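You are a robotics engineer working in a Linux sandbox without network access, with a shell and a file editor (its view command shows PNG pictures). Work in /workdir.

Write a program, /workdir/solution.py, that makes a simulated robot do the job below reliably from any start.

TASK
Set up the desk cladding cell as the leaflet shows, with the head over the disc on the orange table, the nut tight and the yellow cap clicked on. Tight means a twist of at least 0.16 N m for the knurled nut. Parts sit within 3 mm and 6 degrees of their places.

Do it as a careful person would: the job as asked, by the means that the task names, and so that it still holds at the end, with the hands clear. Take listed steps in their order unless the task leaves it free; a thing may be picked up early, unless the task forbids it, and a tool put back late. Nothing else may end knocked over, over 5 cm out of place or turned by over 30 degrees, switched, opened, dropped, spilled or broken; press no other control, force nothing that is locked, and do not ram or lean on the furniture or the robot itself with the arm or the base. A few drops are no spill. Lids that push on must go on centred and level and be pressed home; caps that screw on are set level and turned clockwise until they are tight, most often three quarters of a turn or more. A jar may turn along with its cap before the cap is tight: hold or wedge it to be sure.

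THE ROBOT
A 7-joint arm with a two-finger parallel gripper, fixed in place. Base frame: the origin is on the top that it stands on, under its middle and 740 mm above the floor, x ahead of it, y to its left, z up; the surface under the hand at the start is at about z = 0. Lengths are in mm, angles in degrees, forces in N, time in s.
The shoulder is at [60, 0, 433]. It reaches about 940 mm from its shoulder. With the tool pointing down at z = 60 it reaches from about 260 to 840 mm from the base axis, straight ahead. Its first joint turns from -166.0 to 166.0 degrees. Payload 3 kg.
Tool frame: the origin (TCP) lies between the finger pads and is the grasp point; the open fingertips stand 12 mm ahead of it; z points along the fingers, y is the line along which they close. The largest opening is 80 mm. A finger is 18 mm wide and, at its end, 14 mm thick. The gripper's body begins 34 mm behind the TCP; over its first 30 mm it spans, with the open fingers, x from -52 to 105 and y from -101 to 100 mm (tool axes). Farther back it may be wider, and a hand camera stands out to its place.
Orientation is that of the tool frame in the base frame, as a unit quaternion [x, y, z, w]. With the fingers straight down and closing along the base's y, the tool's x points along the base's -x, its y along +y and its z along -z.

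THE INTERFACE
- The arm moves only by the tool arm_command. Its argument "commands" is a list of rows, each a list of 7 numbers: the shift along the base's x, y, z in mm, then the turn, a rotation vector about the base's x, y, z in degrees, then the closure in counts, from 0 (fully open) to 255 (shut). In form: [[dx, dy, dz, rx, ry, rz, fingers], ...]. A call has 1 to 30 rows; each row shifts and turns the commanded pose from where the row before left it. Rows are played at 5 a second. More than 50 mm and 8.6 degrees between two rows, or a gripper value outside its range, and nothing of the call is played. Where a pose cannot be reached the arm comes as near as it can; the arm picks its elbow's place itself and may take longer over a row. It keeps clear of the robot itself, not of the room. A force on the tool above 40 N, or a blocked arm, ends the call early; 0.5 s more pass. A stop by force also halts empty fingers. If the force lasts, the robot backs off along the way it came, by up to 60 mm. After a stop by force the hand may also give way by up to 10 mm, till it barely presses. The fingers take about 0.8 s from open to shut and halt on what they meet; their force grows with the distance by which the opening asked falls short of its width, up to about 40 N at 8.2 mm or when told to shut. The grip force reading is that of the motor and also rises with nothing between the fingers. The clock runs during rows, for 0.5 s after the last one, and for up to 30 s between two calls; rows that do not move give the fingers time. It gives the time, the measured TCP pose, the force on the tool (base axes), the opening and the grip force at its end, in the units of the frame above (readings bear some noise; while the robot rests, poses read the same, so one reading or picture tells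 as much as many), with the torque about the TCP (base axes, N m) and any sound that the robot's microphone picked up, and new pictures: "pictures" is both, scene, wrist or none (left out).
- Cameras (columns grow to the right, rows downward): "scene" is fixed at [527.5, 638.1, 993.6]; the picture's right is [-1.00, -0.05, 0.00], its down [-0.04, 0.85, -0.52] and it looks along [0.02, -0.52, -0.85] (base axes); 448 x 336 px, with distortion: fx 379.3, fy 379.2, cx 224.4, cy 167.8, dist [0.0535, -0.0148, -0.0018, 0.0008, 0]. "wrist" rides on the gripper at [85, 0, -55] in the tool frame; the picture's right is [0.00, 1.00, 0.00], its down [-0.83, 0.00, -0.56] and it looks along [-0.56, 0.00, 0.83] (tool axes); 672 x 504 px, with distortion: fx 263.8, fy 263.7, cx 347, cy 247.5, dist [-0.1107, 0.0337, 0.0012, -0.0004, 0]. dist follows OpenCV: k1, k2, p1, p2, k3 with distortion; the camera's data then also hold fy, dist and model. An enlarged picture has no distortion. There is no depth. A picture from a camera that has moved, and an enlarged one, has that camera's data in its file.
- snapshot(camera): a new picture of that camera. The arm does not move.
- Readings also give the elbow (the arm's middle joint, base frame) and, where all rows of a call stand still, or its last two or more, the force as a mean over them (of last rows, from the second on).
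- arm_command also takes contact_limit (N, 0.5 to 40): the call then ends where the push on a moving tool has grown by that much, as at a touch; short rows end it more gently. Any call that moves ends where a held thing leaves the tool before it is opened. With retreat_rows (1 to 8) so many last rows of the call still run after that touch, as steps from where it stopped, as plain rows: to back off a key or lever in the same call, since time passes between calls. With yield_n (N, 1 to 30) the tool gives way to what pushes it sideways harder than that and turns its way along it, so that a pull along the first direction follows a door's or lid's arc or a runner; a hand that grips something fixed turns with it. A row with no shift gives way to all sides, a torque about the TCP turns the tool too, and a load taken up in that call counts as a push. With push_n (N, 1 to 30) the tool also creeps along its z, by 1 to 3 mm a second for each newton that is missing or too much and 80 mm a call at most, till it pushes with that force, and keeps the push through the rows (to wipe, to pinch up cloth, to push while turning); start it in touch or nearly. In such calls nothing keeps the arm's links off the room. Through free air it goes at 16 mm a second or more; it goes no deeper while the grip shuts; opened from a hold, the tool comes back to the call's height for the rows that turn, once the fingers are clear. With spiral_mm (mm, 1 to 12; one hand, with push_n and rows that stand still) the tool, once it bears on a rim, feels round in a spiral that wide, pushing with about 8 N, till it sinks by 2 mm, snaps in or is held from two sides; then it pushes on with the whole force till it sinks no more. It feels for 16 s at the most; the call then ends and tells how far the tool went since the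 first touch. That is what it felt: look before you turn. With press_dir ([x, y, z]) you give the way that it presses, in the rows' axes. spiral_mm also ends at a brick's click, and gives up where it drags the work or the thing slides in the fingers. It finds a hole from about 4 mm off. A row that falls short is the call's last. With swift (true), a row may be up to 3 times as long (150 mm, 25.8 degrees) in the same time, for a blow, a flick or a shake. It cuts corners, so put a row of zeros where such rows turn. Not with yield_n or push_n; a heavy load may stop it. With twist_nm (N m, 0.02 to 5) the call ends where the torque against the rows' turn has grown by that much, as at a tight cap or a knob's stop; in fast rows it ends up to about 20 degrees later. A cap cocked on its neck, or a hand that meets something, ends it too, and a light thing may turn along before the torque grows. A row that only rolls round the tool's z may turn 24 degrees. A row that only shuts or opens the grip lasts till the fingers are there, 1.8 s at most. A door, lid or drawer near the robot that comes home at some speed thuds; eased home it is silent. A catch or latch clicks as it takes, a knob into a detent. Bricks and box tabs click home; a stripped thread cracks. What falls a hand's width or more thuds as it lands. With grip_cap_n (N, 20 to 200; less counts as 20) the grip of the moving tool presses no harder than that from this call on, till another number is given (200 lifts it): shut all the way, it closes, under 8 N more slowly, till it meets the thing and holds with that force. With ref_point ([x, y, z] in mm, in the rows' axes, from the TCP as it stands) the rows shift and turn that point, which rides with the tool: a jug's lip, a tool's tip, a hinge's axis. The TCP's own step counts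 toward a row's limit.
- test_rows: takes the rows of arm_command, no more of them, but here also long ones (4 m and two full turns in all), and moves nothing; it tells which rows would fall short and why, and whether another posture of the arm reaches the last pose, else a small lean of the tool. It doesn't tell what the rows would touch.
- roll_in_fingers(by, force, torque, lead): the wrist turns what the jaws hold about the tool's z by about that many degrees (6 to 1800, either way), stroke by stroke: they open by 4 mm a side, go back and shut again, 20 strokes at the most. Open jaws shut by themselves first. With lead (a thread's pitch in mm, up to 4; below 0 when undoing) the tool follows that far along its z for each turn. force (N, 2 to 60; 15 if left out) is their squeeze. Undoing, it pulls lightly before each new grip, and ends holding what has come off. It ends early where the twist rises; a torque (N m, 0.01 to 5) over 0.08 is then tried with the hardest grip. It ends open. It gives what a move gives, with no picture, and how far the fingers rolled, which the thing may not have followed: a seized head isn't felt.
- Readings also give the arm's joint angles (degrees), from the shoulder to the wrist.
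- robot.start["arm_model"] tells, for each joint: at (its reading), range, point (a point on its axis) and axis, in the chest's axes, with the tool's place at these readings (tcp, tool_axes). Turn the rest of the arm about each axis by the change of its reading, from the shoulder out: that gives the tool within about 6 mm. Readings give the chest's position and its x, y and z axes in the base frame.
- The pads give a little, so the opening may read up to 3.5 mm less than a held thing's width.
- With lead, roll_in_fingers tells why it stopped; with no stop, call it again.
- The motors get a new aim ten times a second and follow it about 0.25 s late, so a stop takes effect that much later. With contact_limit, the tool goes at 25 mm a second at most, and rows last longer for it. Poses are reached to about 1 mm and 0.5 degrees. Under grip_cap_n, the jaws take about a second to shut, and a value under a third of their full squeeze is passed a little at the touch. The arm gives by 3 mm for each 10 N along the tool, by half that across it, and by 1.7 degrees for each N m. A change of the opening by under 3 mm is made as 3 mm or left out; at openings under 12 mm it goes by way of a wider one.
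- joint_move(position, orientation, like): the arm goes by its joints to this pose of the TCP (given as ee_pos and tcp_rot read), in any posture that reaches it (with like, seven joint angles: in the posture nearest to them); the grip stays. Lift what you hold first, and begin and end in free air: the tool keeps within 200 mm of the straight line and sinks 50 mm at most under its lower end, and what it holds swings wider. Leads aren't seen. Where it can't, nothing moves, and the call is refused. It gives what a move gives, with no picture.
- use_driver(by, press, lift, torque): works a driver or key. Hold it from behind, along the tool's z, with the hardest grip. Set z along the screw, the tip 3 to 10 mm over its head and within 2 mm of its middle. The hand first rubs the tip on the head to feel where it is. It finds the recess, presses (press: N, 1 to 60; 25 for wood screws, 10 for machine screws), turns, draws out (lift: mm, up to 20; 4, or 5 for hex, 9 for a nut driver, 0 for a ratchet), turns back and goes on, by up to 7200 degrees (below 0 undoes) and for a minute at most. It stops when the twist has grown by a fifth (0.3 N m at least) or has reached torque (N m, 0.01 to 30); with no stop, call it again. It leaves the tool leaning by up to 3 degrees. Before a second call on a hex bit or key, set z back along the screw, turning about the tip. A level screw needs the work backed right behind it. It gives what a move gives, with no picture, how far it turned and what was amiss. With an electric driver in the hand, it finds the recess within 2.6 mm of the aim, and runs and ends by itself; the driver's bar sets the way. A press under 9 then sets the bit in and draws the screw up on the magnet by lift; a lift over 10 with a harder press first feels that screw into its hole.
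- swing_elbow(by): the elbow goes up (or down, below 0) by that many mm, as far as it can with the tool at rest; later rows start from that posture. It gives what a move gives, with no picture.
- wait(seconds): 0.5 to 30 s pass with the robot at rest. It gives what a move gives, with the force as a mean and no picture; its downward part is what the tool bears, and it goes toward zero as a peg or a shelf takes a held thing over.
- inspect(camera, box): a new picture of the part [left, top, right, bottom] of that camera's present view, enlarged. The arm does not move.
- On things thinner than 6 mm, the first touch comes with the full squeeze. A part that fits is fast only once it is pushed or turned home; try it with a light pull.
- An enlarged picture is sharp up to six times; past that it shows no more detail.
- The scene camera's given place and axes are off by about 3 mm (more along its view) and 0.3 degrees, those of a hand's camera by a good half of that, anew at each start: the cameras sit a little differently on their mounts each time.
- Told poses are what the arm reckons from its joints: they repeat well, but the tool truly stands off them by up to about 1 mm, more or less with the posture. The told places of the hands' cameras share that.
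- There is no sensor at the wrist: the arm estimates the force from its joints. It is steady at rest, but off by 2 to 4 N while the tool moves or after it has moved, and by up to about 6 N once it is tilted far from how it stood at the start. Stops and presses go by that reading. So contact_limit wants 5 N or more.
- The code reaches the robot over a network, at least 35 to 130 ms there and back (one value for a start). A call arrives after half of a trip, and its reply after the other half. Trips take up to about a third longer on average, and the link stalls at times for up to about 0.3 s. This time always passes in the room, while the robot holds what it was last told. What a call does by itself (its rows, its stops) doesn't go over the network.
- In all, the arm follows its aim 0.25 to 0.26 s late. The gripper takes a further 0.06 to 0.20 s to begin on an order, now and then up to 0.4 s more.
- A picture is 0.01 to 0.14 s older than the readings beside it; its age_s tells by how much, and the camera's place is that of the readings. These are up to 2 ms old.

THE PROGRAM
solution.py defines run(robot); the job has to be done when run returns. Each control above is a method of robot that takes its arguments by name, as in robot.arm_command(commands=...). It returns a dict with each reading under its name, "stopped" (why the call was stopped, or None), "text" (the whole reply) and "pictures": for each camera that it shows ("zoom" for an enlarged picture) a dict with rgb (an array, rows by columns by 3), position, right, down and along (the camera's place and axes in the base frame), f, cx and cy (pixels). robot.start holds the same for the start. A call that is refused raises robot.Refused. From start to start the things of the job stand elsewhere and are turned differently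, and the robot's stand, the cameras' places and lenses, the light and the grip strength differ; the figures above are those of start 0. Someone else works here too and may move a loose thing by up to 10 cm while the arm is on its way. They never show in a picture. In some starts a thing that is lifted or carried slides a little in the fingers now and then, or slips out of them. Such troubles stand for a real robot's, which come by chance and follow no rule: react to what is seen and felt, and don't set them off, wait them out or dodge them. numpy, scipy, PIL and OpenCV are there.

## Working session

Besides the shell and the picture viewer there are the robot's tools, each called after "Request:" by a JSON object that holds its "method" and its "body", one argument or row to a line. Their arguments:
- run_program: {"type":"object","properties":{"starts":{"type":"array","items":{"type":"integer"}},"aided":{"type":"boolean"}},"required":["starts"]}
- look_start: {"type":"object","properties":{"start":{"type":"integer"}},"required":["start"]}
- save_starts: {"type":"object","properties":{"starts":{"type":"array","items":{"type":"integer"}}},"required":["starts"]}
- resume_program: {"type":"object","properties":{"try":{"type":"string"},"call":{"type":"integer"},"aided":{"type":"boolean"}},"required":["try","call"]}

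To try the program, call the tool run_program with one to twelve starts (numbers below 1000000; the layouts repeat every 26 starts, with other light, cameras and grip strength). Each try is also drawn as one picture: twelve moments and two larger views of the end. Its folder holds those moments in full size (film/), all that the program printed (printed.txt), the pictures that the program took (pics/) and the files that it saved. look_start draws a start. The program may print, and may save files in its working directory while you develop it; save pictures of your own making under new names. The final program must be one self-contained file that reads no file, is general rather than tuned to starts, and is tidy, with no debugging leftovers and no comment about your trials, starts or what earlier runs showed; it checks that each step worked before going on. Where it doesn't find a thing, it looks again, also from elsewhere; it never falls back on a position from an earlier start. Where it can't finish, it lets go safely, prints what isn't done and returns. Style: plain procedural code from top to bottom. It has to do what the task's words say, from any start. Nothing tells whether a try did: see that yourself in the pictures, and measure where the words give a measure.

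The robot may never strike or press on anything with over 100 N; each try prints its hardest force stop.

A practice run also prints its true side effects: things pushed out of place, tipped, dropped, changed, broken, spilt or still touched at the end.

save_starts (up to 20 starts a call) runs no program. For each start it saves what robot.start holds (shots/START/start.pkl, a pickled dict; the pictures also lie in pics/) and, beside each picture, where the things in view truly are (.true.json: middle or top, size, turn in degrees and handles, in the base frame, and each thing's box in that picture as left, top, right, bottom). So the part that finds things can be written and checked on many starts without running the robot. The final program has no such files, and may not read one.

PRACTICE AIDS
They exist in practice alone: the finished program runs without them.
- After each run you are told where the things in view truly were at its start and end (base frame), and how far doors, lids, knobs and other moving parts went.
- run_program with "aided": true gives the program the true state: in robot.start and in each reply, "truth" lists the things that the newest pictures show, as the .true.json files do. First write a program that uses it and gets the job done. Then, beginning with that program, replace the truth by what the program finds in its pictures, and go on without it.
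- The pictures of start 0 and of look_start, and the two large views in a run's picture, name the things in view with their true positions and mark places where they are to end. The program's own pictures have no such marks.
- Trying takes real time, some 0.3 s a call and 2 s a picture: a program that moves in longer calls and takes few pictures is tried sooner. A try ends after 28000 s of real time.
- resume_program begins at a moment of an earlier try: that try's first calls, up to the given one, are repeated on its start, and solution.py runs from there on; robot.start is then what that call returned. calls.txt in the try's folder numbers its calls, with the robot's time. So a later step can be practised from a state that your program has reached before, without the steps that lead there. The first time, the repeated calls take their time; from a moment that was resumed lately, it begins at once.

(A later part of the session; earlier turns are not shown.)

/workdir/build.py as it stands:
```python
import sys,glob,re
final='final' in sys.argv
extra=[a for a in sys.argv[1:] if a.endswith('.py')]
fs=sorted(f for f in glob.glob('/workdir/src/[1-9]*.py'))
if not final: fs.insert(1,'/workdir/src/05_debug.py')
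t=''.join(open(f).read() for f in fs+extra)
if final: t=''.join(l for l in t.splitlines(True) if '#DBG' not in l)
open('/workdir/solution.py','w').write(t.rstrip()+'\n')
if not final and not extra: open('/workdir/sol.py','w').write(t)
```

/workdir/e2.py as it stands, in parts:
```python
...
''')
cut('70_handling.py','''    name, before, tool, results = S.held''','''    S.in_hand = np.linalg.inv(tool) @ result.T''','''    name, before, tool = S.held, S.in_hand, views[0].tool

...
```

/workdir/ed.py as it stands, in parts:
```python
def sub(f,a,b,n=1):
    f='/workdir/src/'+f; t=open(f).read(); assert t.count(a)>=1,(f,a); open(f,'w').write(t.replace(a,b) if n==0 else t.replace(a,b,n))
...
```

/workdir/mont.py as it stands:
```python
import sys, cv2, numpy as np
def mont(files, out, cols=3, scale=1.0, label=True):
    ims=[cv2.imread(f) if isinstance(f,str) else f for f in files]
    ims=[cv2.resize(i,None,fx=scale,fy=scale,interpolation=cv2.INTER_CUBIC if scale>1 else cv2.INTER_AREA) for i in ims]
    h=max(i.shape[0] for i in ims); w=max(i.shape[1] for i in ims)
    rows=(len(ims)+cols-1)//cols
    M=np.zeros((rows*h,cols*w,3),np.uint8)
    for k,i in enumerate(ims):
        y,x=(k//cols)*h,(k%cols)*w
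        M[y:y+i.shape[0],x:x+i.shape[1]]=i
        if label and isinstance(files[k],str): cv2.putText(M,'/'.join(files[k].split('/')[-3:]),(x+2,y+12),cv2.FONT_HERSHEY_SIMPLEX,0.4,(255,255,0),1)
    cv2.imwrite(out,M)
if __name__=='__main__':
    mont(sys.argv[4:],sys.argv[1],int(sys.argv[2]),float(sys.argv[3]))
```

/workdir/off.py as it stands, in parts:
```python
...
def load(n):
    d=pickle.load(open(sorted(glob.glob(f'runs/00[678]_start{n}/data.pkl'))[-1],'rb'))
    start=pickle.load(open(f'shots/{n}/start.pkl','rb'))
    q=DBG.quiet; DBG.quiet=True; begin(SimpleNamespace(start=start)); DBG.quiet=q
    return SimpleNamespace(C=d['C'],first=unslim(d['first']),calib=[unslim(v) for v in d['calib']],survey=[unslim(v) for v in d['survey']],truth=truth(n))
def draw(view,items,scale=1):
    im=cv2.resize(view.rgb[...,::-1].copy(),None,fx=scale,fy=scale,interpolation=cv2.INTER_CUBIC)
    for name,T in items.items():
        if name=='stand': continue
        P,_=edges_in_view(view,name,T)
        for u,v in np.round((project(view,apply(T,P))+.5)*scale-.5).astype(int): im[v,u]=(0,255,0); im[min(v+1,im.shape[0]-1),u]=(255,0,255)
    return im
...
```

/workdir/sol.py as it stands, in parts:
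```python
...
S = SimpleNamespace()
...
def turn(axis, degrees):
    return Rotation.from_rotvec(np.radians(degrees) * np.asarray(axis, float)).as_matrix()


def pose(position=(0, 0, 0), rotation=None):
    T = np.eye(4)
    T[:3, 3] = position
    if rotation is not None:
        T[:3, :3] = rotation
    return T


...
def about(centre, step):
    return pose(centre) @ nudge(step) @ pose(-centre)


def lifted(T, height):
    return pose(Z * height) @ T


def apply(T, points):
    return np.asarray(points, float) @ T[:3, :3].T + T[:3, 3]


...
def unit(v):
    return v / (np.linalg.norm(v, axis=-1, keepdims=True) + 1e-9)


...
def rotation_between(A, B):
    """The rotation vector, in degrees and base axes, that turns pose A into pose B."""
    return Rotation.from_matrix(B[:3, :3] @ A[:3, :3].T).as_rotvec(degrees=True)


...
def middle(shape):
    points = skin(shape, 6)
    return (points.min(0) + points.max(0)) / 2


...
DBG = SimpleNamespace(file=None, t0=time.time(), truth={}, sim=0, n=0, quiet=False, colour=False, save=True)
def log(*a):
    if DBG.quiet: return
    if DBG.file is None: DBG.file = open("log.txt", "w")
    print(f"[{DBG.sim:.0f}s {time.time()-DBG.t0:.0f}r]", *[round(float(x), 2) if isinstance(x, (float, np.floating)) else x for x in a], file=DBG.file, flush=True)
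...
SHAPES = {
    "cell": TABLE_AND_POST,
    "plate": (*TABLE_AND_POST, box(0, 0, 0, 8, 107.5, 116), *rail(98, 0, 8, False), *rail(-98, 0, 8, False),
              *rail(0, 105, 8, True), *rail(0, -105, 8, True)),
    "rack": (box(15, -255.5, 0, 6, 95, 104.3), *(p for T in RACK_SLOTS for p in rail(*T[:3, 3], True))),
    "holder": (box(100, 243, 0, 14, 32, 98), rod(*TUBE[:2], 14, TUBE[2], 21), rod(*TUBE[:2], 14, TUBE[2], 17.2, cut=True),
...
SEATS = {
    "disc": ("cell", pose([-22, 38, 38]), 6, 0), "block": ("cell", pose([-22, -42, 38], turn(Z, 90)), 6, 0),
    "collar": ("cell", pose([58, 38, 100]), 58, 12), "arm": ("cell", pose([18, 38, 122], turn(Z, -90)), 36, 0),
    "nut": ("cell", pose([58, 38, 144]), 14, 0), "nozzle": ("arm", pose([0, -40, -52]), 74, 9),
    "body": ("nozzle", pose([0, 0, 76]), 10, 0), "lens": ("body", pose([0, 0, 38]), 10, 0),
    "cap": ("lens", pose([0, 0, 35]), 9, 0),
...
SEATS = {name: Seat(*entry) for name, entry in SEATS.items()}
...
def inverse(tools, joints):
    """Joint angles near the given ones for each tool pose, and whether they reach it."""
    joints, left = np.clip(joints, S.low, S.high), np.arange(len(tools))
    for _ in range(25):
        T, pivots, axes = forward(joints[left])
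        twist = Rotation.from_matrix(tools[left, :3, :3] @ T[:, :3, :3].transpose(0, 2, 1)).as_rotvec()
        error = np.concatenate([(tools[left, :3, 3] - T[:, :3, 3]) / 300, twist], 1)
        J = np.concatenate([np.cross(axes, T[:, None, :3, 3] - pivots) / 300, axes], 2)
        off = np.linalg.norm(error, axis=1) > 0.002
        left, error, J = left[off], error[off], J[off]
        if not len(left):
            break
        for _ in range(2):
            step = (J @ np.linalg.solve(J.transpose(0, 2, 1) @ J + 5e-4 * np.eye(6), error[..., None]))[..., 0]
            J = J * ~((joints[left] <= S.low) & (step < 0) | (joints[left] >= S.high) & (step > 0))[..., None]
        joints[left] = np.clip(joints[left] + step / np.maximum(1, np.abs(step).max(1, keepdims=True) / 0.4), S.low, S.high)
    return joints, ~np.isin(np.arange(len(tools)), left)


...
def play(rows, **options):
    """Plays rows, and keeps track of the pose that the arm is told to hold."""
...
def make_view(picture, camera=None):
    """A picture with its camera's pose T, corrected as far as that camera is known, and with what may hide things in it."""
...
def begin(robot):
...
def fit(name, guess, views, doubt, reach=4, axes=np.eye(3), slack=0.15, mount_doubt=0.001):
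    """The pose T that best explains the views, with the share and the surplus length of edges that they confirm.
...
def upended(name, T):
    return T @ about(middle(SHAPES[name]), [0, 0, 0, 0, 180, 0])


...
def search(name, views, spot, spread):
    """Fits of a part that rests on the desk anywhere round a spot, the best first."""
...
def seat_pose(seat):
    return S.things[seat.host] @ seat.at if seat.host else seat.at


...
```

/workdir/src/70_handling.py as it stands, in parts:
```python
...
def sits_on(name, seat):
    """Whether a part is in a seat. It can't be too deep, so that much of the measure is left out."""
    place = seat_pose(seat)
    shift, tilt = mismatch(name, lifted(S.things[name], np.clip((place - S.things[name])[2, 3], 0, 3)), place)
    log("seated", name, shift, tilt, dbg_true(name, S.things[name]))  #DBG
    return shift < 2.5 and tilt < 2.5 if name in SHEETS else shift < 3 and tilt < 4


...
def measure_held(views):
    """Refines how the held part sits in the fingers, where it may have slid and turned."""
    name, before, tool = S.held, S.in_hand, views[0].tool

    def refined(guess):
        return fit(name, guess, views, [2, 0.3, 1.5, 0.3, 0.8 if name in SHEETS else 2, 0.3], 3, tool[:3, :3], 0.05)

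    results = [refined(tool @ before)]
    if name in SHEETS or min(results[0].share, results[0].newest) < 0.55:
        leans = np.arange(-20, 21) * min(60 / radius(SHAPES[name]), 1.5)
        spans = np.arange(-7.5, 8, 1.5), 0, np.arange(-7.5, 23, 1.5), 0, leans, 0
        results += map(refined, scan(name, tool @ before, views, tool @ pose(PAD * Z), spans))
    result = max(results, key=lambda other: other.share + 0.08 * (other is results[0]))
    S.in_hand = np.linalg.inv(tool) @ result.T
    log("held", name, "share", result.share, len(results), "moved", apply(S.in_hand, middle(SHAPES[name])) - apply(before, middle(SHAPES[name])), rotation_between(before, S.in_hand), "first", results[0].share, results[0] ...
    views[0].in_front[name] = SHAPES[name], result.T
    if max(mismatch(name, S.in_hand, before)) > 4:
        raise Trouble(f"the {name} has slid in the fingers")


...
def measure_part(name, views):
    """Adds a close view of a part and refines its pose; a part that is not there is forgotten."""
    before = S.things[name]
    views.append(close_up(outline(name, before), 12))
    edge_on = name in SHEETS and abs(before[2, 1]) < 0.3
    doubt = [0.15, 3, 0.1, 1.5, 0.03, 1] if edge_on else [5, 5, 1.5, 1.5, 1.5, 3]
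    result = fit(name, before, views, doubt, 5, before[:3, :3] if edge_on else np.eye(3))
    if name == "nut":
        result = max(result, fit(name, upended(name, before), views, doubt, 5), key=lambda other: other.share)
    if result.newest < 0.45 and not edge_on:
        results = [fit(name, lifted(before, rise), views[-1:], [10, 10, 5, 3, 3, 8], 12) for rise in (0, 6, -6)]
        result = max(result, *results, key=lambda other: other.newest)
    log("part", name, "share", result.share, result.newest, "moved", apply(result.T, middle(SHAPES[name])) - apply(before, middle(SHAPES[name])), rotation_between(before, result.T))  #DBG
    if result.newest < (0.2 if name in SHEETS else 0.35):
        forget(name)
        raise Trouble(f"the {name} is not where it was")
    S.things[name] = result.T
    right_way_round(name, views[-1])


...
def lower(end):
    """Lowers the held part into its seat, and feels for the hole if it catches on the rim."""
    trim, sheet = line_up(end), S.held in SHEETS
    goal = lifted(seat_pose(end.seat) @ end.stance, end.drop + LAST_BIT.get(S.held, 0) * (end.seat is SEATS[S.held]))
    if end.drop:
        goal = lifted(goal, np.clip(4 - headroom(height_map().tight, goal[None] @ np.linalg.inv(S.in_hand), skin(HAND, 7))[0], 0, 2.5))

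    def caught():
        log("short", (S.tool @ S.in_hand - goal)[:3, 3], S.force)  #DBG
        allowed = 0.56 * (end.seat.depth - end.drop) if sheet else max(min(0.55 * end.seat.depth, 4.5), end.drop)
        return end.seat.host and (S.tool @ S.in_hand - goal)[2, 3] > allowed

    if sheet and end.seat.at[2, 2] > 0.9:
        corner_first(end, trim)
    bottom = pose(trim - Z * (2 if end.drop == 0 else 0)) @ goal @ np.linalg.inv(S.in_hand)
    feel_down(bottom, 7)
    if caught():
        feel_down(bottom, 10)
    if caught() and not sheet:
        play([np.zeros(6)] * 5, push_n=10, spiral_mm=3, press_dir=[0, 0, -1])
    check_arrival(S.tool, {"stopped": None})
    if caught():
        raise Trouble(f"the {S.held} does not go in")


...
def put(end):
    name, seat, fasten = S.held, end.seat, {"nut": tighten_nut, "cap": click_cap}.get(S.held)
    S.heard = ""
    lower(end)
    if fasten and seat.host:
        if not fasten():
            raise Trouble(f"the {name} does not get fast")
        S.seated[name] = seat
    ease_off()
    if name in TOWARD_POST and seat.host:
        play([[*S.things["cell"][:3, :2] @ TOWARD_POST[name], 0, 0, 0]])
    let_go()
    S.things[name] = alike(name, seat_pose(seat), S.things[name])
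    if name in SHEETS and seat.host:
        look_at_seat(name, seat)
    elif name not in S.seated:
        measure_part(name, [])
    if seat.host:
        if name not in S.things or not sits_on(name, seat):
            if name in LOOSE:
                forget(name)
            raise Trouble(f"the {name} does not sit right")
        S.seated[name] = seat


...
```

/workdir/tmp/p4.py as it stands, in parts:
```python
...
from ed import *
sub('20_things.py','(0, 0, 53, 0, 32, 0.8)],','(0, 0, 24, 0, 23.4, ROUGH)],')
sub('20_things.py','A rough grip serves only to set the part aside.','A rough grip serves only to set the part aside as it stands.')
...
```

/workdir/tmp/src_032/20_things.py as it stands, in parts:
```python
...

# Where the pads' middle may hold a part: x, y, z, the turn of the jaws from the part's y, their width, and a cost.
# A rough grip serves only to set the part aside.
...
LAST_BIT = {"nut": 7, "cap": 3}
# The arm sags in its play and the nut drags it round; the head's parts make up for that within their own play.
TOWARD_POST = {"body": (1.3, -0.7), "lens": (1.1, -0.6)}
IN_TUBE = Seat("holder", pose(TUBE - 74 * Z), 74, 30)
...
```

```bash
cd /workdir && cat > t56.py <<'E'
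import glob,re,collections,pickle,numpy as np
np.set_printoptions(precision=2,suppress=True,linewidth=200)
num=lambda s: np.array(s.replace(',',' ').split(),float)
rows=[]
for f in sorted(glob.glob('runs/0[23][0-9]_*/log.txt')):
    try: C=pickle.load(open(f.replace('log.txt','things.pkl'),'rb'))['cell'][:3,:3]
    except OSError: continue
    held=None; seq=[]; sp=None
    for l in open(f):
        m=re.search(r'\] held (\w+)',l)
        if m: held=m[1]; seq=[]; sp=None
        m=re.search(r'\] grip (\w+) ([\d.]+)',l)
        if m: w=m[2]
        m=re.search(r'view (\d+)$',l.strip())
        if m: last=int(m[1])
        m=re.search(r'\] short \[(.*?)\]',l)
        if m: seq.append(num(m[1])); vv=last
        m=re.search(r'since the first touch: \[(.*?)\]',l)
        if m: sp=num(m[1])
        m=re.search(r'\] seated (block) ([\d.]+) ([\d.]+) (.*)',l)
        if m and seq:
            v=pickle.load(open(f.replace('log.txt',f'view{vv:03d}.pkl'),'rb')); Rt=v['view']['tool'][:3,:3]
            lat=lambda d,R:(R.T@(d*[1,1,0]))[:2]
            print(f.split('/')[1].ljust(13),w,'lean',round(np.degrees(np.arccos(-Rt[2,2]))),'toolx',(C.T@Rt[:,0]).round(1)[:2],'z',seq[0][2],'cell: first',lat(seq[0],C),'last',lat(seq[-1],C),'tool: first',lat(seq[0],Rt),'last',lat(seq[-1],Rt)); rows.append((seq[0][2]>2,*lat(seq[0],C),*lat(seq[-1],C),*lat(seq[0],Rt),*lat(seq[-1],Rt))); seq=[]
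rows=np.array(rows)
for c in 0,1: print(c,rows[rows[:,0]==c].mean(0),rows[rows[:,0]==c].std(0))
E
python3 t56.py | tail -42
```

```text
022_start16   56 lean 1 toolx [ 0. -1.] z 5.91 cell: first [-0.5   0.29] last [-0.27  0.72] tool: first [-0.29  0.5 ] last [-0.72  0.27]
022_start17   44 lean 0 toolx [-1. -0.] z -0.76 cell: first [0.43 0.24] last [0.43 0.24] tool: first [-0.43  0.24] last [-0.43  0.24]
022_start18   56 lean 0 toolx [-0. -1.] z -0.07 cell: first [-0.06  0.48] last [-0.06  0.48] tool: first [-0.48  0.06] last [-0.48  0.06]
022_start4    56 lean 0 toolx [-0. -1.] z -0.18 cell: first [0.43 0.12] last [0.43 0.12] tool: first [-0.12 -0.43] last [-0.12 -0.43]
022_start6    44 lean 0 toolx [1. 0.] z 5.52 cell: first [-0.54  0.08] last [-0.85 -0.28] tool: first [-0.54 -0.08] last [-0.85  0.28]
022_start8    56 lean 0 toolx [ 0. -1.] z 5.9 cell: first [-0.2  -0.55] last [0.34 0.78] tool: first [0.55 0.2 ] last [-0.78 -0.34]
023_start29   44 lean 20 toolx [-0.9  0. ] z 5.83 cell: first [0.17 0.91] last [ 1.43 -0.09] tool: first [-0.16  0.91] last [-1.34 -0.09]
023_start35   44 lean 0 toolx [-1.  0.] z 5.21 cell: first [-0.43 -0.65] last [ 1.32 -0.38] tool: first [ 0.43 -0.65] last [-1.32 -0.38]
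023_start38   44 lean 1 toolx [ 1. -0.] z 6.14 cell: first [0.72 0.54] last [-1.18 -0.19] tool: first [ 0.72 -0.54] last [-1.18  0.19]
023_start45   56 lean 11 toolx [-0. -1.] z 5.16 cell: first [ 0.11 -0.03] last [-0.36 -2.38] tool: first [ 0.03 -0.11] last [2.34 0.34]
025_start10   44 lean 0 toolx [-1. -0.] z 4.65 cell: first [ 0.23 -0.1 ] last [1.5 0.4] tool: first [-0.23 -0.1 ] last [-1.5  0.4]
025_start11   44 lean 2 toolx [-1. -0.] z 5.0 cell: first [-0.11  0.06] last [ 0.52 -0.13] tool: first [0.11 0.06] last [-0.52 -0.13]
025_start2    44 lean 41 toolx [-0.8  0. ] z 5.67 cell: first [0.02 0.44] last [ 0.66 -0.26] tool: first [-0.02  0.44] last [-0.5  -0.26]
025_start9    44 lean 42 toolx [-0.7  0. ] z 6.3 cell: first [-0.06  0.39] last [ 0.89 -0.51] tool: first [0.05 0.39] last [-0.66 -0.51]
026_start20   44 lean 10 toolx [-1.  0.] z -0.88 cell: first [0.13 0.2 ] last [0.13 0.2 ] tool: first [-0.13  0.2 ] last [-0.13  0.2 ]
026_start21   56 lean 0 toolx [0. 1.] z 5.32 cell: first [-0.11  0.04] last [ 0.15 -0.75] tool: first [ 0.04 -0.11] last [-0.75  0.15]
026_start22   44 lean 0 toolx [-1.  0.] z 5.19 cell: first [-0.54 -0.18] last [1.25 0.36] tool: first [ 0.54 -0.18] last [-1.25  0.36]
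026_start23   56 lean 0 toolx [ 0. -1.] z 5.5 cell: first [0.78 0.06] last [0.47 0.68] tool: first [-0.05 -0.78] last [-0.68 -0.47]
026_start25   56 lean 0 toolx [-0. -1.] z -0.21 cell: first [0.34 0.38] last [0.34 0.38] tool: first [-0.38 -0.34] last [-0.38 -0.34]
029_start30   44 lean 1 toolx [1. 0.] z 5.69 cell: first [0.64 0.45] last [-0.66 -0.21] tool: first [ 0.64 -0.45] last [-0.66  0.21]
029_start31   44 lean 0 toolx [1. 0.] z 0.05 cell: first [-0.46  0.39] last [-0.46  0.39] tool: first [-0.46 -0.39] last [-0.46 -0.39]
029_start46   44 lean 10 toolx [-1. -0.] z 5.21 cell: first [-0.5  -0.42] last [0.89 0.32] tool: first [ 0.49 -0.42] last [-0.88  0.32]
029_start47   56 lean 0 toolx [0. 1.] z -0.04 cell: first [ 0.13 -0.08] last [ 0.13 -0.08] tool: first [-0.08  0.13] last [-0.08  0.13]
029_start50   56 lean 0 toolx [ 0. -1.] z -0.31 cell: first [-0.06  0.17] last [-0.06  0.17] tool: first [-0.17  0.06] last [-0.17  0.06]
029_start52   56 lean 9 toolx [-0. -1.] z 0.12 cell: first [0.58 0.03] last [0.58 0.03] tool: first [-0.03 -0.58] last [-0.03 -0.58]
029_start54   56 lean 10 toolx [-0. -1.] z 5.31 cell: first [-0.47  0.06] last [0.61 0.34] tool: first [-0.06  0.47] last [-0.34 -0.61]
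029_start61   56 lean 0 toolx [ 0. -1.] z 0.28 cell: first [0.45 0.33] last [0.45 0.33] tool: first [-0.33 -0.45] last [-0.33 -0.45]
032_start100  56 lean 1 toolx [0. 1.] z -0.54 cell: first [ 0.5  -0.73] last [ 0.5  -0.73] tool: first [-0.73  0.5 ] last [-0.73  0.5 ]
032_start101  56 lean 1 toolx [-0. -1.] z 5.49 cell: first [-0.36 -0.36] last [-0.34  0.62] tool: first [0.36 0.36] last [-0.62  0.34]
032_start102  56 lean 0 toolx [ 0. -1.] z -0.25 cell: first [ 0.35 -0.27] last [ 0.35 -0.27] tool: first [ 0.27 -0.35] last [ 0.27 -0.35]
032_start103  56 lean 1 toolx [ 0. -1.] z -0.26 cell: first [-0.19  0.12] last [-0.19  0.12] tool: first [-0.12  0.19] last [-0.12  0.19]
032_start104  56 lean 9 toolx [-0. -1.] z 5.88 cell: first [ 0.23 -0.18] last [-0.15  0.19] tool: first [ 0.18 -0.23] last [-0.19  0.15]
032_start105  44 lean 0 toolx [1. 0.] z 5.42 cell: first [-0.09  0.54] last [-0.73 -0.27] tool: first [-0.09 -0.54] last [-0.73  0.27]
032_start106  44 lean 10 toolx [1. 0.] z 5.7 cell: first [0.64 0.13] last [-1.14 -0.47] tool: first [ 0.63 -0.13] last [-1.12  0.47]
032_start107  44 lean 0 toolx [-1. -0.] z -0.68 cell: first [0.35 0.48] last [0.35 0.48] tool: first [-0.35  0.48] last [-0.35  0.48]
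032_start108  44 lean 0 toolx [1. 0.] z 5.62 cell: first [0.59 0.11] last [-1.22 -0.4 ] tool: first [ 0.59 -0.11] last [-1.22  0.4 ]
032_start109  56 lean 1 toolx [-0. -1.] z 6.24 cell: first [-1.15 -0.04] last [0.26 0.13] tool: first [0.05 1.15] last [-0.13 -0.26]
032_start110  44 lean 0 toolx [ 1. -0.] z 0.16 cell: first [-0.45  0.4 ] last [-0.45  0.4 ] tool: first [-0.45 -0.4 ] last [-0.45 -0.4 ]
032_start111  44 lean 10 toolx [-1. -0.] z 4.1 cell: first [-0.21 -0.15] last [ 0.99 -0.6 ] tool: first [ 0.21 -0.15] last [-0.97 -0.6 ]
032_start111  44 lean 0 toolx [-1.  0.] z 5.2 cell: first [-0.38 -0.07] last [1.93 0.23] tool: first [ 0.38 -0.07] last [-1.93  0.24]
0 [ 0.    0.21  0.12  0.21  0.12 -0.3  -0.14 -0.3  -0.14] [0.   0.36 0.37 0.36 0.37 0.26 0.37 0.26 0.37]
1 [ 1.   -0.05  0.03  0.19 -0.09  0.13 -0.02 -0.72  0.04] [0.   0.46 0.34 0.88 0.61 0.35 0.43 0.71 0.36]
```

```bash
cd /workdir && cat > t57.py <<'E'
import glob,re,collections,pickle,numpy as np
np.set_printoptions(precision=2,suppress=True,linewidth=200)
num=lambda s: np.array(s.replace(',',' ').split(),float)
H=collections.defaultdict(list); P=collections.defaultdict(list); M=collections.defaultdict(list); Sh=collections.defaultdict(list)
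for f in sorted(glob.glob('runs/02[2-9]_*/log.txt')+glob.glob('runs/032_*/log.txt')):
    held=None; e=None; sh=None; mv=None
    for l in open(f):
        m=re.search(r'view (\d+)$',l.strip())
        if m: last=int(m[1])
        m=re.search(r'\] held (\w+).*TRUE-EST \[(.*?)\]',l)
        if m: held=m[1]; e=num(m[2]); vv=last-1
        m=re.search(r'\] short \[(.*?)\]',l)
        if m: sh=num(m[1])
        m=re.search(r'\] part (\w+).*?moved \[(.*?)\]',l)
        if m: mv=num(m[2])
        m=re.search(r'\] seated (\w+) .*TRUE-EST \[(.*?)\]',l)
        if m and e is not None and m[1]==held:
            R=pickle.load(open(f.replace('log.txt',f'view{vv:03d}.pkl'),'rb'))['view']['tool'][:3,:3]
            x=R[:,0]*[1,1,0]; x/=np.linalg.norm(x); B=np.array([x,np.cross(x,[0,0,1]),[0,0,1]])
            H[held].append(B@e); P[held].append(B@num(m[2])); M[held].append(B@mv); Sh[held].append(B@sh); e=None
for k in H: print(k.ljust(7),len(H[k]),'held true-est',np.median(H[k],0),np.std(H[k],0),'seated true-est',np.median(P[k],0),'seated-seat',np.median(M[k],0),'last-goal',np.median(Sh[k],0))
E
python3 t57.py
```

```text
disc    37 held true-est [-0.08  0.14  0.2 ] [0.44 0.48 0.39] seated true-est [-0.56 -0.    0.  ] seated-seat [ 0.49 -0.02  0.16] last-goal [-0.06 -0.03  0.17]
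block   38 held true-est [ 0.46 -0.07  0.6 ] [0.44 0.49 0.32] seated true-est [0.2  0.09 0.8 ] seated-seat [-0.35  0.06 -0.39] last-goal [-0.56  0.07 -0.26]
collar  34 held true-est [0.52 0.03 0.3 ] [0.52 0.47 0.56] seated true-est [0.19 0.14 0.6 ] seated-seat [-0.25 -0.02 -0.73] last-goal [-0.39 -0.1  -0.77]
arm     33 held true-est [ 0.21 -0.    0.4 ] [0.44 0.4  0.36] seated true-est [ 0.1  -0.07  0.2 ] seated-seat [-0.41  0.11 -1.29] last-goal [-0.35 -0.04 -0.36]
nut     32 held true-est [ 0.08 -0.01  0.1 ] [0.58 0.5  0.4 ] seated true-est [-0.09 -0.06  0.5 ] seated-seat [ 0.02 -0.01 -0.08] last-goal [0.03 0.04 1.08]
nozzle  41 held true-est [ 0.23 -0.11  0.7 ] [0.44 0.45 0.46] seated true-est [ 0.1 -0.1  1.4] seated-seat [ 0.38  0.12 -0.6 ] last-goal [-0.06  0.05  0.05]
body    32 held true-est [ 0.17 -0.12  0.65] [0.58 0.42 0.47] seated true-est [ 0.1  -0.04  0.6 ] seated-seat [0.34 0.4  0.41] last-goal [ 0.   -0.19  1.01]
lens    32 held true-est [ 0.03  0.11 -0.2 ] [0.42 0.47 0.35] seated true-est [ 0.15 -0.19  0.  ] seated-seat [0.03 0.14 0.6 ] last-goal [-0.03 -0.01  1.25]
cap     32 held true-est [ 0.41 -0.06  0.6 ] [0.74 0.43 0.44] seated true-est [ 0.37 -0.05  1.  ] seated-seat [-0.04 -0.01 -0.1 ] last-goal [ 0.05 -0.04 -1.15]
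panel   88 held true-est [0.   0.17 0.25] [1.03 0.56 0.74] seated true-est [0.14 0.   1.4 ] seated-seat [-0.    0.   -0.01] last-goal [-0.12 -0.01  0.05]
guard   59 held true-est [-0.1  0.1  0.1] [1.06 0.56 0.72] seated true-est [-0.    0.07  0.1 ] seated-seat [ 0.01 -0.01  0.  ] last-goal [-0.32 -0.08 -0.04]
```

```bash
cd /workdir && ls runs/033_start121/pics | grep png | sed -n 28,60p | tr '\n' ' '; sed -n 60,125p runs/033_start121/calls.txt | awk '{printf "%s %s %s | ", $1,$2,substr($4,1,3)}'; cat > t58.py <<'E'
from off import *
def pic(run,k):
    f=glob.glob(f'runs/{run}/pics/{k:03d}_*.json')[0]; j=json.load(open(f)); j['rgb']=cv2.imread(f[:-4]+'png')[...,::-1]
    return make_view(j)
run,k,x,y,yaw=sys.argv[1],int(sys.argv[2]),*map(float,sys.argv[3:6])
n=int(run.split('start')[1])%26; begin(SimpleNamespace(start=pickle.load(open(f'shots/{n}/start.pkl','rb'))))
v=pic(run,k); T=pose([x,y,38],turn(Z,yaw))
T=fit('block',T,[v],[9,9,.01,.01,.01,3],9).T
ims=[]
def show(tag,r):
    print(tag,round(r.share,2),apply(r.T,middle(SHAPES['block'])),rotation_between(T,r.T)@T[:3,:3]); ims.append(draw(v,{'block':r.T}))
r=fit('block',T,[v],[5,5,1.5,1.5,1.5,3],5); show('plain',r)
r=fit('block',r.T,[v],[5,5,1.5,1.5,1.5,3],5); show('again',r)
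r=fit('block',T,[v],[5,5,3,5,5,3],5); show('loose',r)
for t in (7,0),(-7,0),(0,7),(0,-7):
    r=fit('block',lifted(T@about(middle(SHAPES['block']),[0,0,0,*t,0]),3),[v],[5,5,1.5,1.5,1.5,3],5); show(t,r)
from mont import mont
mont(ims[:6],'tmp/m.png',3,.7)
E
python3 t58.py 033_start118 113 386 -21.5 45
```

```text
071_zoom.png 081_zoom.png 082_zoom.png 085_zoom.png 086_zoom.png 096_zoom.png 100_zoom.png 101_zoom.png 103_zoom.png 105_zoom.png 108_zoom.png 112_zoom.png 114_zoom.png 117_zoom.png 119_zoom.png 121_zoom.png 123_zoom.png 126_zoom.png 128_zoom.png 130_zoom.png 134_zoom.png 136_zoom.png 142_zoom.png 143_zoom.png 145_zoom.png 146_zoom.png 156_zoom.png 161_zoom.png 163_zoom.png 172_zoom.png 173_zoom.png 175_zoom.png 176_zoom.png 60 81.4 arm | 61 82.7 arm | 62 84.1 arm | 63 85.8 joi | 64 87.3 joi | 65 88.3 joi | 66 89.4 joi | 67 90.4 joi | 68 90.5 ins | 69 90.5 ins | 70 93.1 arm | 71 93.2 ins | 72 93.2 ins | 73 94.7 arm | 74 95.4 arm | 75 96.2 arm | 76 98.4 arm | 77 99.7 arm | 78 100.5 arm | 79 101.6 arm | 80 103.2 arm | 81 103.3 ins | 82 105.1 arm | 83 106.6 joi | 84 106.6 ins | 85 106.7 ins | 86 108.0 joi | 87 108.0 ins | 88 110.2 joi | 89 110.2 ins | 90 112.0 joi | 91 112.0 ins | 92 121.7 arm | 93 123.7 joi | 94 123.7 ins | 95 126.1 joi | 96 126.2 ins | 97 133.3 joi | 98 133.4 ins | 99 134.8 joi | 100 134.9 ins | 101 137.1 joi | 102 137.2 ins | 103 139.1 joi | 104 139.2 ins | 105 150.8 joi | 106 150.9 ins | 107 153.1 joi | 108 153.1 ins | 109 154.9 joi | 110 154.9 ins | 111 165.1 arm | 112 168.4 joi | 113 168.4 ins | 114 170.7 arm | 115 170.7 ins | 116 172.6 arm | 117 174.0 arm | 118 175.3 arm | 119 176.5 joi | 120 176.5 ins | 121 176.6 ins | 122 179.1 arm | 123 179.2 ins | 124 179.2 ins | 125 180.7 arm | [0s 0r]    . [312.0, 240.8, 374.2] F [0.0, 0.0, 0.0] op 79.9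 0.0 q [ 41 -32   3 158   2  53  42]
plain 0.58 [386.61 -21.45  49.15] [-0.43  2.03 -0.02]
again 0.76 [386.72 -21.41  50.1 ] [-0.47  8.02  0.18]
loose 0.77 [386.53 -21.6   50.33] [-0.51  8.47  0.23]
(7, 0) 0.52 [386.11 -21.21  51.37] [5.93 4.03 1.17]
(-7, 0) 0.57 [386.64 -22.23  51.36] [-4.74  5.65 -0.54]
(0, 7) 0.77 [386.47 -21.66  50.5 ] [-0.48  8.48  0.24]
(0, -7) 0.52 [385.83 -22.04  50.79] [ 0.25 -4.68  0.36]
```

```bash
cd /workdir && cat > tmp/e1.py <<'E'
from ed import *
sub('70_handling.py','''    result = fit(name, before, views, doubt, 5, before[:3, :3] if edge_on else np.eye(3))
    if name == "nut":
        result = max(result, fit(name, upended(name, before), views, doubt, 5), key=lambda other: other.share)
''','''    results = [fit(name, before, views, doubt, 5, before[:3, :3] if edge_on else np.eye(3))]
    if not edge_on:
        results.append(fit(name, before, views, [5, 5, 3, 5, 5, 3], 5))
    if name == "nut":
        results.append(fit(name, upended(name, before), views, doubt, 5))
    log("   fits", [round(float(r.share), 2) for r in results])  #DBG
    result = max(results, key=lambda other: other.share - 0.04 * (other is results[1 - edge_on]))
''')
sub('70_handling.py','''    S.in_hand = np.linalg.inv(tool) @ result.T
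''','''    S.in_hand = pose(X * GLINT.get(name, 0)) @ np.linalg.inv(tool) @ result.T
''')
sub('20_things.py','''# Where the pads' middle''','''# Glints on their bevelled rims make some parts look farther from the hand's camera than they are.
GLINT = {"block": 0.55, "collar": 0.4}

# Where the pads' middle''')
sub('70_handling.py','''        allowed = 0.56 * (end.seat.depth - end.drop) if sheet else max(min(0.55 * end.seat.depth, 4.5), end.drop)
''','''        allowed = 0.56 * (end.seat.depth - end.drop) if sheet else max(min(end.seat.depth - 4.5, 4.5), end.drop)
''')
sub('70_handling.py','''    if caught() and not sheet:
        play([np.zeros(6)] * 5, push_n=10, spiral_mm=3, press_dir=[0, 0, -1])
''','''    for _ in range(2):
        if caught() and not sheet:
            play([np.zeros(6)] * 5, push_n=10, spiral_mm=3, press_dir=[0, 0, -1])
''')
E
PYTHONPATH=. python3 tmp/e1.py; python3 lg.py 032_start111 'seated nut|view|rolled' -v 440:495 | cut -c1-200
```

```text
== 032_start111
472 . [511.9 368.0 161.1] F [1.0 -1.6 0.0] op 40.8 0.1 q [31 32 8 119 -7 31 -4] fingers rolled: 260.0 strokes: 4 stopped: the twist at the wrist rose to the torque asked for
486 . [511.7 368.0 161.0] F [1.7 -3.9 0.3] op 42.4 0.1 q [35 31 4 119 -3 30 16] fingers rolled: 21.0 strokes: 2 stopped: the twist at the wrist rose to the torque asked for
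489 seated nut 0.16 0.0 TRUE-EST [0.1 -0.1 0.2] tilt 0/0.0
494 view 73
```

```bash
cd /workdir && python3 res.py 032_start111 73 '
def tilt():
    here, q = S.aim, S.joints
    line(lifted(S.aim, 70))
    look_down(S.things["arm"][:3, 3], 330, height_map(), S.things["arm"][:3, 0])
    views = [close_up(outline("cell", S.things["cell"]), 10)]
    c = fit("cell", S.cell, views, [3, 3, 3, 2, 2, 2], 3)
    views = [close_up(outline("arm", S.things["arm"]), 10)]
    r = fit("arm", S.things["arm"], views, [3, 3, 3, 3, 3, 3], 3)
    print("   arm tilt", (np.linalg.inv(c.T) @ r.T)[:3, 3].round(2), rotation_between(SEATS["arm"].at, np.linalg.inv(c.T) @ r.T).round(2), r.share)
    come_over(lifted(here, 70), q); line(here)
tilt()
for t in 0.45, 0.6, 0.8, 1.1, 1.6:
    reply = note(S.robot.roll_in_fingers(by=90, force=60, torque=t, lead=1.25)); S.aim, S.closure = S.tool, closure_for(S.opening)
    print(t, reply["ee_pos"], reply.get("heard"), reply["text"].split("fingers rolled")[-1][:130].replace("\n", " "))
    tilt()
line(lifted(S.aim, 70))
'; grep -n "roll_in" runs/032_start111/calls.txt
```

```text
['227 492.9 s joint_move', '228 494.5 s joint_move', '229 494.6 s inspect']
219:219 373.5 s roll_in_fingers
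220:220 436.2 s roll_in_fingers
221:221 472.1 s roll_in_fingers
222:222 485.6 s roll_in_fingers
```

Request:
{"method": "resume_program", "body": {
  "try": "032_start111",
  "call": 222,
  "aided": true
}}

```text
start 111: the program ran to its end; ended at 619 s after 48 calls; force stops 0; side effects: none; picture: runs/034_start111/film.png
truly, at the start (base frame, mm): workpiece disc middle [395.0, 307.0, 9.0], turned -160.0 degrees; small die block middle [285.0, 51.0, 12.0], turned -67.0 degrees; height collar middle [271.0, 240.0, 11.0], turned 69.0 degrees; head arm middle [39.0, 431.0, 11.0], turned -105.0 degrees; powder nozzle middle [120.0, 273.0, 43.0], turned -131.0 degrees; head body middle [406.0, 138.0, 24.0], turned 43.0 degrees; lens barrel middle [370.0, 467.0, 22.0], turned 67.0 degrees; green screen panel middle [833.0, 325.0, 69.0], turned 90.0 degrees; green screen panel middle [889.0, 325.0, 69.0], turned 90.0 degrees; green screen panel middle [777.0, 325.0, 69.0], turned 90.0 degrees; gold spatter guard middle [721.0, 325.0, 32.0], turned 90.0 degrees; knurled nut middle [195.0, 307.0, 8.0], turned -24.0 degrees; yellow dust cap middle [144.0, 438.0, 8.0], turned 173.0 degrees; leaflet middle [282.0, 626.0, 133.0], turned 3.0 degrees
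truly, at the end (base frame, mm): workpiece disc middle [512.0, 289.0, 47.0], turned -13.0 degrees; small die block middle [592.0, 288.0, 50.0], turned 0.0 degrees; height collar middle [511.0, 368.0, 111.0], turned -132.0 degrees; head arm middle [512.0, 328.0, 133.0], turned 0.0 degrees; powder nozzle middle [120.0, 273.0, 43.0], turned -131.0 degrees; head body middle [406.0, 138.0, 24.0], turned 43.0 degrees; lens barrel middle [370.0, 467.0, 22.0], turned 67.0 degrees; green screen panel middle [833.0, 325.0, 69.0], turned 90.0 degrees; green screen panel middle [889.0, 325.0, 69.0], turned 90.0 degrees; green screen panel middle [777.0, 325.0, 69.0], turned 90.0 degrees; gold spatter guard middle [721.0, 325.0, 32.0], turned 90.0 degrees; knurled nut middle [512.0, 368.0, 152.0], turned 12.0 degrees
   arm tilt [ 18.37  37.28 121.  ] [-0.43 -0.87 -0.01] 0.7748857671457875
0.45 [511.6, 368.4, 161.0] None : 90.0 strokes: 2
   arm tilt [ 18.3   37.05 121.15] [-0.23 -0.78 -0.01] 0.8011872429224363
0.6 [512.0, 368.4, 161.5] None : 90.0 strokes: 2
   arm tilt [ 18.19  36.95 121.13] [-0.25 -0.75  0.1 ] 0.8026810314574371
0.8 [511.8, 368.0, 162.2] None : 90.0 strokes: 2
   arm tilt [ 18.08  36.64 121.46] [-0.26 -0.84  0.08] 0.8048970999703726
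1.1 [512.1, 367.9, 162.4] None : 90.0 strokes: 2
   arm tilt [ 18.01  36.77 121.09] [-0.15 -0.68  0.24] 0.8032767754466305
1.6 [512.0, 368.1, 162.8] None : 90.0 strokes: 2
   arm tilt [ 18.16  36.82 121.2 ] [-0.25 -0.78  0.26] 0.8058281024160908
```

```bash
cd /workdir && python3 build.py && cat > t59.py <<'E'
from off import *
import re
out=[]
for d in sorted(glob.glob('runs/02[29]_*')+glob.glob('runs/032_*')):
    L=open(d+'/log.txt').read().split('\n')
    F=[l for l in L if 'FINAL' in l]
    e={m[1]:np.array(m[2].split(),float) for m in re.finditer(r'(disc|block|collar|arm|nut|nozzle|body|lens|cap) \[([^\]]*)\] tilt',F[0])} if F else {}
    if not all(k in e and np.linalg.norm(e[k])<6 for k in ('nut','arm','nozzle','body','lens','cap')): continue
    def after(pat):
        i=max(k for k,l in enumerate(L) if re.search(pat,l)); v=next(int(m[1]) for l in L[i:] if (m:=re.search(r'view (\d+)$',l)))
        return pickle.load(open(f'{d}/view{v:03d}.pkl','rb'))['things']
    tw=[]
    for pat in 'seated arm','seated nozzle':
        t=after(pat); tw.append(rotation_between(t['cell']@SEATS['arm'].at,t['arm'])[2])
    R=t['cell'][:3,:3].T; ref=np.mean([e[k] for k in ('nut','collar','block','disc') if k in e],0)
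    sp=[k for k in ('body','lens','cap') if any('first touch' in l for l in L[max(j for j,l in enumerate(L) if f'held {k}' in l):max(j for j,l in enumerate(L) if f'seated {k}' in l)])]
    print(d[5:].ljust(13),np.round(tw,2),'x',*[(R@(e[k]-ref))[0].round(1) for k in ('nozzle','body','lens','cap')],' y',*[(R@(e[k]-ref))[1].round(1) for k in ('nozzle','body','lens','cap')],sp)
    out.append([*tw,np.mean([(R@(e[k]-ref))[1] for k in ('nozzle','body','lens','cap')])])
out=np.array(out); print(np.corrcoef(out.T)); print(np.polyfit(out[:,1],out[:,2],1),out.std(0),out.mean(0))
E
python3 t59.py
```

```text
022_start1    [ 0.05 -0.11] x 1.1 0.1 0.1 -0.9  y -0.1 -0.0 -0.0 -0.2 []
022_start14   [ 0.05 -0.52] x 1.5 -1.2 -1.9 -2.7  y 0.6 0.7 1.4 0.6 []
022_start15   [-0.01 -0.7 ] x 1.1 0.1 0.0 -0.9  y -1.0 -0.9 0.1 -0.0 []
022_start16   [ 0.13 -0.77] x 1.3 0.7 -0.1 -1.5  y 1.1 0.5 1.2 1.1 []
022_start17   [-0.04 -0.36] x 1.0 0.0 0.0 -1.0  y 1.0 1.1 1.1 1.0 []
022_start18   [-0.01 -0.44] x -0.0 -0.0 -1.0 -2.0  y -1.1 -1.0 -2.0 -2.1 []
022_start4    [-0.03 -1.05] x 1.0 -0.0 -0.0 -1.0  y 0.9 0.9 0.9 0.8 []
022_start6    [-0.1 -0.8] x 1.5 0.7 0.8 -0.7  y 0.5 1.3 1.3 1.2 []
022_start8    [ 0.04 -0.05] x 0.9 0.8 -0.5 -0.5  y -0.2 -0.1 -0.0 -0.2 []
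029_start31   [ 0.02 -0.52] x 1.3 0.3 0.3 -0.7  y -1.2 -1.1 -1.0 -1.2 []
029_start46   [ 0.02 -1.04] x 1.0 0.0 -1.0 -1.0  y 0.4 0.5 0.5 0.4 []
029_start47   [ 0.  -0.5] x 0.8 -0.2 -1.2 -2.2  y 1.1 1.1 1.1 1.0 []
029_start50   [-0.11 -0.6 ] x 0.7 -0.7 -0.7 -1.5  y 1.2 1.3 1.3 0.5 []
029_start52   [-0.05 -0.95] x 1.1 -0.3 -1.0 -1.0  y -0.2 -0.0 -0.7 -0.9 []
029_start54   [ 0.01 -0.12] x 1.2 0.2 -0.8 -0.8  y -0.1 0.0 -1.0 -1.1 []
029_start61   [ 0.   -0.61] x 0.8 -0.2 -0.2 -1.2  y -0.3 -0.1 -0.1 -0.2 []
032_start100  [ 0.41 -0.81] x 1.1 0.1 -0.9 -0.9  y -1.4 -1.3 -1.4 -1.5 []
032_start101  [ 0.11 -0.82] x 0.2 0.1 0.2 -1.2  y 0.2 0.3 0.4 0.2 []
032_start102  [ 0.   -0.32] x 0.7 0.6 -0.1 -0.8  y -0.4 -0.3 -0.9 -0.4 []
032_start103  [0.04 0.15] x 0.6 -0.2 -0.9 -2.2  y -0.1 -0.8 -0.1 -0.2 []
032_start104  [ 0.04 -0.14] x 0.6 -0.9 -1.6 -1.5  y -0.3 -0.2 0.5 0.4 []
032_start105  [0.07 0.08] x 1.0 0.0 0.0 -1.0  y -0.0 0.1 0.2 -0.1 []
032_start106  [0.01 0.41] x 1.0 -0.0 -0.0 -1.0  y -1.1 -1.0 -1.0 -1.1 []
032_start107  [ 0.03 -0.6 ] x 1.1 0.1 -0.9 -1.9  y 1.2 1.3 0.3 0.2 []
032_start108  [ 0.1  -1.11] x 1.0 -0.0 -0.0 -1.0  y 1.0 1.1 1.1 1.0 []
032_start109  [ 0.04 -0.8 ] x 1.0 0.0 -1.0 -1.0  y 1.2 1.3 1.3 1.2 []
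032_start110  [-0.07 -0.49] x 0.4 0.5 -1.0 -1.0  y 0.1 0.2 0.3 0.1 []
032_start111  [-0.13  0.11] x 0.9 -0.1 -0.1 -1.1  y -1.2 -1.1 -2.1 -2.2 []
[[ 1.   -0.15 -0.15]
 [-0.15  1.   -0.45]
 [-0.15 -0.45  1.  ]]
[-0.99 -0.41] [0.1  0.39 0.86] [ 0.02 -0.48  0.06]
```

```bash
cd /workdir && python3 - <<'E'
import glob,re,numpy as np
np.set_printoptions(precision=1,suppress=True,linewidth=200)
rows=[]
for f in sorted(glob.glob('runs/02[2-9]_*/log.txt')+glob.glob('runs/032_*/log.txt')):
    a=None
    for l in open(f):
        m=re.search(r'\] at seat (panel \d|guard) plate \[.*?\] \[(.*?)\] \[(.*?)\]',l)
        if m: a=m
        m=re.search(r'\] seated (panel \d|guard) ([\d.]+) ([\d.]+) (.*)',l)
        if m and a: rows.append((m[1],float(m[2]),float(m[3]),np.array(a[2].split(),float),np.array(a[3].split(),float),f[5:18],m[4])); a=None
P=[r for r in rows if r[0]!='guard']; G=[r for r in rows if r[0]=='guard']
print(len(P),np.histogram([r[1] for r in P],np.arange(0,4.1,.5))[0]); print(len(G),np.histogram([r[1] for r in G],np.arange(0,4.1,.5))[0])
print('lean',np.histogram([abs(r[4][0]) for r in P],np.arange(0,4.1,.5))[0])
for r in rows:
    if r[1]>1.6 or r[2]>1.6: print(*r)
E
```

```text
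105 [29 40 23  5  4  1  1  2]
32 [ 5 19  6  0  0  0  1  0]
lean [86 10  0  0  4  4  1  0]
panel 1 2.24 2.12 [-0.2 -2.2 -0.5] [2.1 0.1 0. ] 022_start1/lo TRUE-EST [0.7 0.1 0.9] tilt 2/2.1
panel 3 4.0 2.64 [ 0.9 -3.9 -1.1] [ 2.6  0.  -0. ] 022_start14/l TRUE-EST [ 0.8 -0.4  1.8] tilt 3/2.6
panel 3 3.56 2.22 [ 0.9 -3.4 -0.8] [2.2 0.  0. ] 022_start14/l TRUE-EST [ 1.3 -0.1  1.7] tilt 3/2.2
panel 2 2.44 2.61 [ 0.7  2.3 -0.3] [-2.6 -0.   0. ] 022_start18/l TRUE-EST [-0.1 -0.8  1.2] tilt 2/2.6
panel 1 2.1 2.11 [ 0.9  1.9 -0.7] [-2.1  0.1 -0.1] 022_start6/lo TRUE-EST [-0.3  0.5  1.7] tilt 2/2.1
panel 2 1.97 3.09 [-0.1  2.  -2. ] [-3.1  0.1  0.1] 026_start21/l unseen
panel 2 3.01 2.7 [ 0.9  2.9 -0.8] [-2.7 -0.   0.1] 026_start25/l unseen
panel 3 1.62 0.69 [ 1.  -1.3 -1. ] [-0.7 -0.1 -0.1] 029_start52/l TRUE-EST [1.1 1.1 1.4] tilt 0/0.7
guard 3.11 4.76 [-3.  -0.5  0.7] [0.2 4.8 0.1] 029_start52/l TRUE-EST [-0.2  0.3  6.5] tilt 5/4.8
guard 11.23 5.3 [-8.8 -0.3  7. ] [ 0.2  5.3 -0. ] 029_start52/l TRUE-EST [0.2 0.8 0.1] tilt 5/5.3
panel 3 2.0 2.79 [-0.2  2.  -0.7] [-2.8  0.1  0.1] 032_start100/ TRUE-EST [-0.7 -0.4  0.8] tilt 2/2.8
panel 2 2.6 2.19 [-0.6  2.5  0.1] [-2.2 -0.2  0.2] 032_start104/ TRUE-EST [-0.6 -0.7  0.2] tilt 2/2.2
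```

```bash
cd /workdir && cat > tmp/e1.py <<'E'
from ed import *
sub('70_handling.py','shift < 2.5 and tilt < 2.5 if','shift < 2.5 and tilt < 1.6 if')
sub('70_handling.py','''        play([[*S.things["cell"][:3, :2] @ TOWARD_POST[name], 0, 0, 0]])
''','''        twist = rotation_between(seat_pose(SEATS["arm"]), S.things["arm"])[2]
        play([[*TOWARD_POST[name] * unit(S.cell[:3, :2] @ [1, twist]), 0, 0, 0]])
''')
sub('20_things.py','TOWARD_POST = {"body": (1.3, -0.7), "lens": (1.1, -0.6)}','TOWARD_POST = {"body": 2, "lens": 1.5}')
sub('20_things.py',"the head's parts make up for that within their own play.","these parts are shifted so far against that, within their own play.")
sub('70_handling.py','''    results = [fit(name, before, views, doubt, 5, before[:3, :3] if edge_on else np.eye(3))]
    if not edge_on:
        results.append(fit(name, before, views, [5, 5, 3, 5, 5, 3], 5))
    if name == "nut":
        results.append(fit(name, upended(name, before), views, doubt, 5))
    log("   fits", [round(float(r.share), 2) for r in results])  #DBG
    result = max(results, key=lambda other: other.share - 0.04 * (other is results[1 - edge_on]))
''','''    result = fit(name, before, views, doubt, 5, before[:3, :3] if edge_on else np.eye(3))
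    if name == "nut":
        result = max(result, fit(name, upended(name, before), views, doubt, 5), key=lambda other: other.share)
    if not edge_on:
        cocked = fit(name, result.T, views, [5, 5, 3, 5, 5, 3], 5)
        log("   cocked", round(float(cocked.share - result.share), 2), rotation_between(result.T, cocked.T))  #DBG
        result = cocked if cocked.share > result.share + 0.04 else result
''')
E
PYTHONPATH=. python3 tmp/e1.py; python3 build.py; cat runs/033_start123/calls.txt; cat fake.py
```

```text
1 1.6 s joint_move
2 1.6 s snapshot
3 3.0 s joint_move
from off import *
import sol
class Refused(Exception): pass
class Fake:
    Refused=Refused
    def __init__(s,start): s.start=start; s.q=np.radians(start['joint angles']); s.T=pose(start['ee_pos'],Rotation.from_quat(start['tcp_rot']).as_matrix()); s.op=80; s.t=0; s.worst=(99,)
    def reply(s,**k): return dict(ee_pos=s.T[:3,3].round(2).tolist(),tcp_rot=Rotation.from_matrix(s.T[:3,:3]).as_quat().tolist(),force=[0,0,0],opening=s.op,grip_force=0,time=s.t,text='',stopped=k.pop('stopped',None),**{'joint angles':np.degrees(s.q).tolist()},**k)
    def arm_command(s,commands,**k):
        for r in commands:
            T=about(s.T[:3,3],np.array(r[:6]))@s.T
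            lo,hi=S.low,S.high; S.low,S.high=lo-.05,hi+.05
            q,ok=inverse(T[None],s.q[None]); S.low,S.high=lo,hi
            if not ok[0]: print('   short row at',s.T[:3,3],np.degrees(s.q).round()); break
            s.T,s.q=T,q[0]; s.op=max(80.2*(1-r[6]/255),s.width if r[6]==255 else 0)
            if r[:6]==[0,0,-1,0,0,0]: return s.reply(heard='snap')
        return s.reply()
    def joint_move(s,position,orientation,like):
        T=pose(position,Rotation.from_quat(orientation).as_matrix()); q,ok=inverse(T[None],np.radians(like)[None])
        if not ok[0]: raise Refused('no')
        s.T,s.q=T,q[0]; return s.reply()
    def roll_in_fingers(s,**k): s.op=41; return s.reply(stopped='torque asked for')
sol.dbg_reply=lambda r:0
sol.close_up=sol.register=sol.look_at_seat=sol.dbg_final=lambda *a:0; sol.measure_held=sol.measure_host=sol.measure_part=lambda *a:0
_take,_push=sol.take,sol.push
def take(m): S.robot.width=m.width; _take(m)
def push(n):
    T=S.things[n]; p=plan_push(n); S.robot.width=0; _push(n); S.things[n]=pose((p[1][:3,3]-p[0][:3,3])*.9)@T
sol.take,sol.push=take,push
def survey():
    S.things=pickle.load(open(f'tmp/things{S.n}.pkl','rb'))
    S.things['wall']=S.cell=S.things['cell']
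    for k,s in zip(['guard']+PANELS,IN_RACK): S.seated[k]=s
sol.survey=survey
def la(n): raise Trouble('missing '+n)
sol.look_again=la
if __name__=='__main__':
  for n in map(int,sys.argv[1:]):
    print('== start',n); S.n=n; t=time.time()
    run(Fake(pickle.load(open(f'shots/{n}/start.pkl','rb')))); print('time',round(time.time()-t))
```

Request:
{"method": "save_starts", "body": {
  "starts": [123,200,201,202,203,204,205,206,207,208,209,210,211,212,213,214,215,216,217,218]
}}

```text
shots/123: start.pkl, pics/000_scene.true.json, pics/000_wrist.true.json
shots/200: start.pkl, pics/000_scene.true.json, pics/000_wrist.true.json
shots/201: start.pkl, pics/000_scene.true.json, pics/000_wrist.true.json
shots/202: start.pkl, pics/000_scene.true.json, pics/000_wrist.true.json
shots/203: start.pkl, pics/000_scene.true.json, pics/000_wrist.true.json
shots/204: start.pkl, pics/000_scene.true.json, pics/000_wrist.true.json
shots/205: start.pkl, pics/000_scene.true.json, pics/000_wrist.true.json
shots/206: start.pkl, pics/000_scene.true.json, pics/000_wrist.true.json
shots/207: start.pkl, pics/000_scene.true.json, pics/000_wrist.true.json
shots/208: start.pkl, pics/000_scene.true.json, pics/000_wrist.true.json
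shots/209: start.pkl, pics/000_scene.true.json, pics/000_wrist.true.json
shots/210: start.pkl, pics/000_scene.true.json, pics/000_wrist.true.json
shots/211: start.pkl, pics/000_scene.true.json, pics/000_wrist.true.json
shots/212: start.pkl, pics/000_scene.true.json, pics/000_wrist.true.json
shots/213: start.pkl, pics/000_scene.true.json, pics/000_wrist.true.json
shots/214: start.pkl, pics/000_scene.true.json, pics/000_wrist.true.json
shots/215: start.pkl, pics/000_scene.true.json, pics/000_wrist.true.json
shots/216: start.pkl, pics/000_scene.true.json, pics/000_wrist.true.json
shots/217: start.pkl, pics/000_scene.true.json, pics/000_wrist.true.json
shots/218: start.pkl, pics/000_scene.true.json, pics/000_wrist.true.json
```

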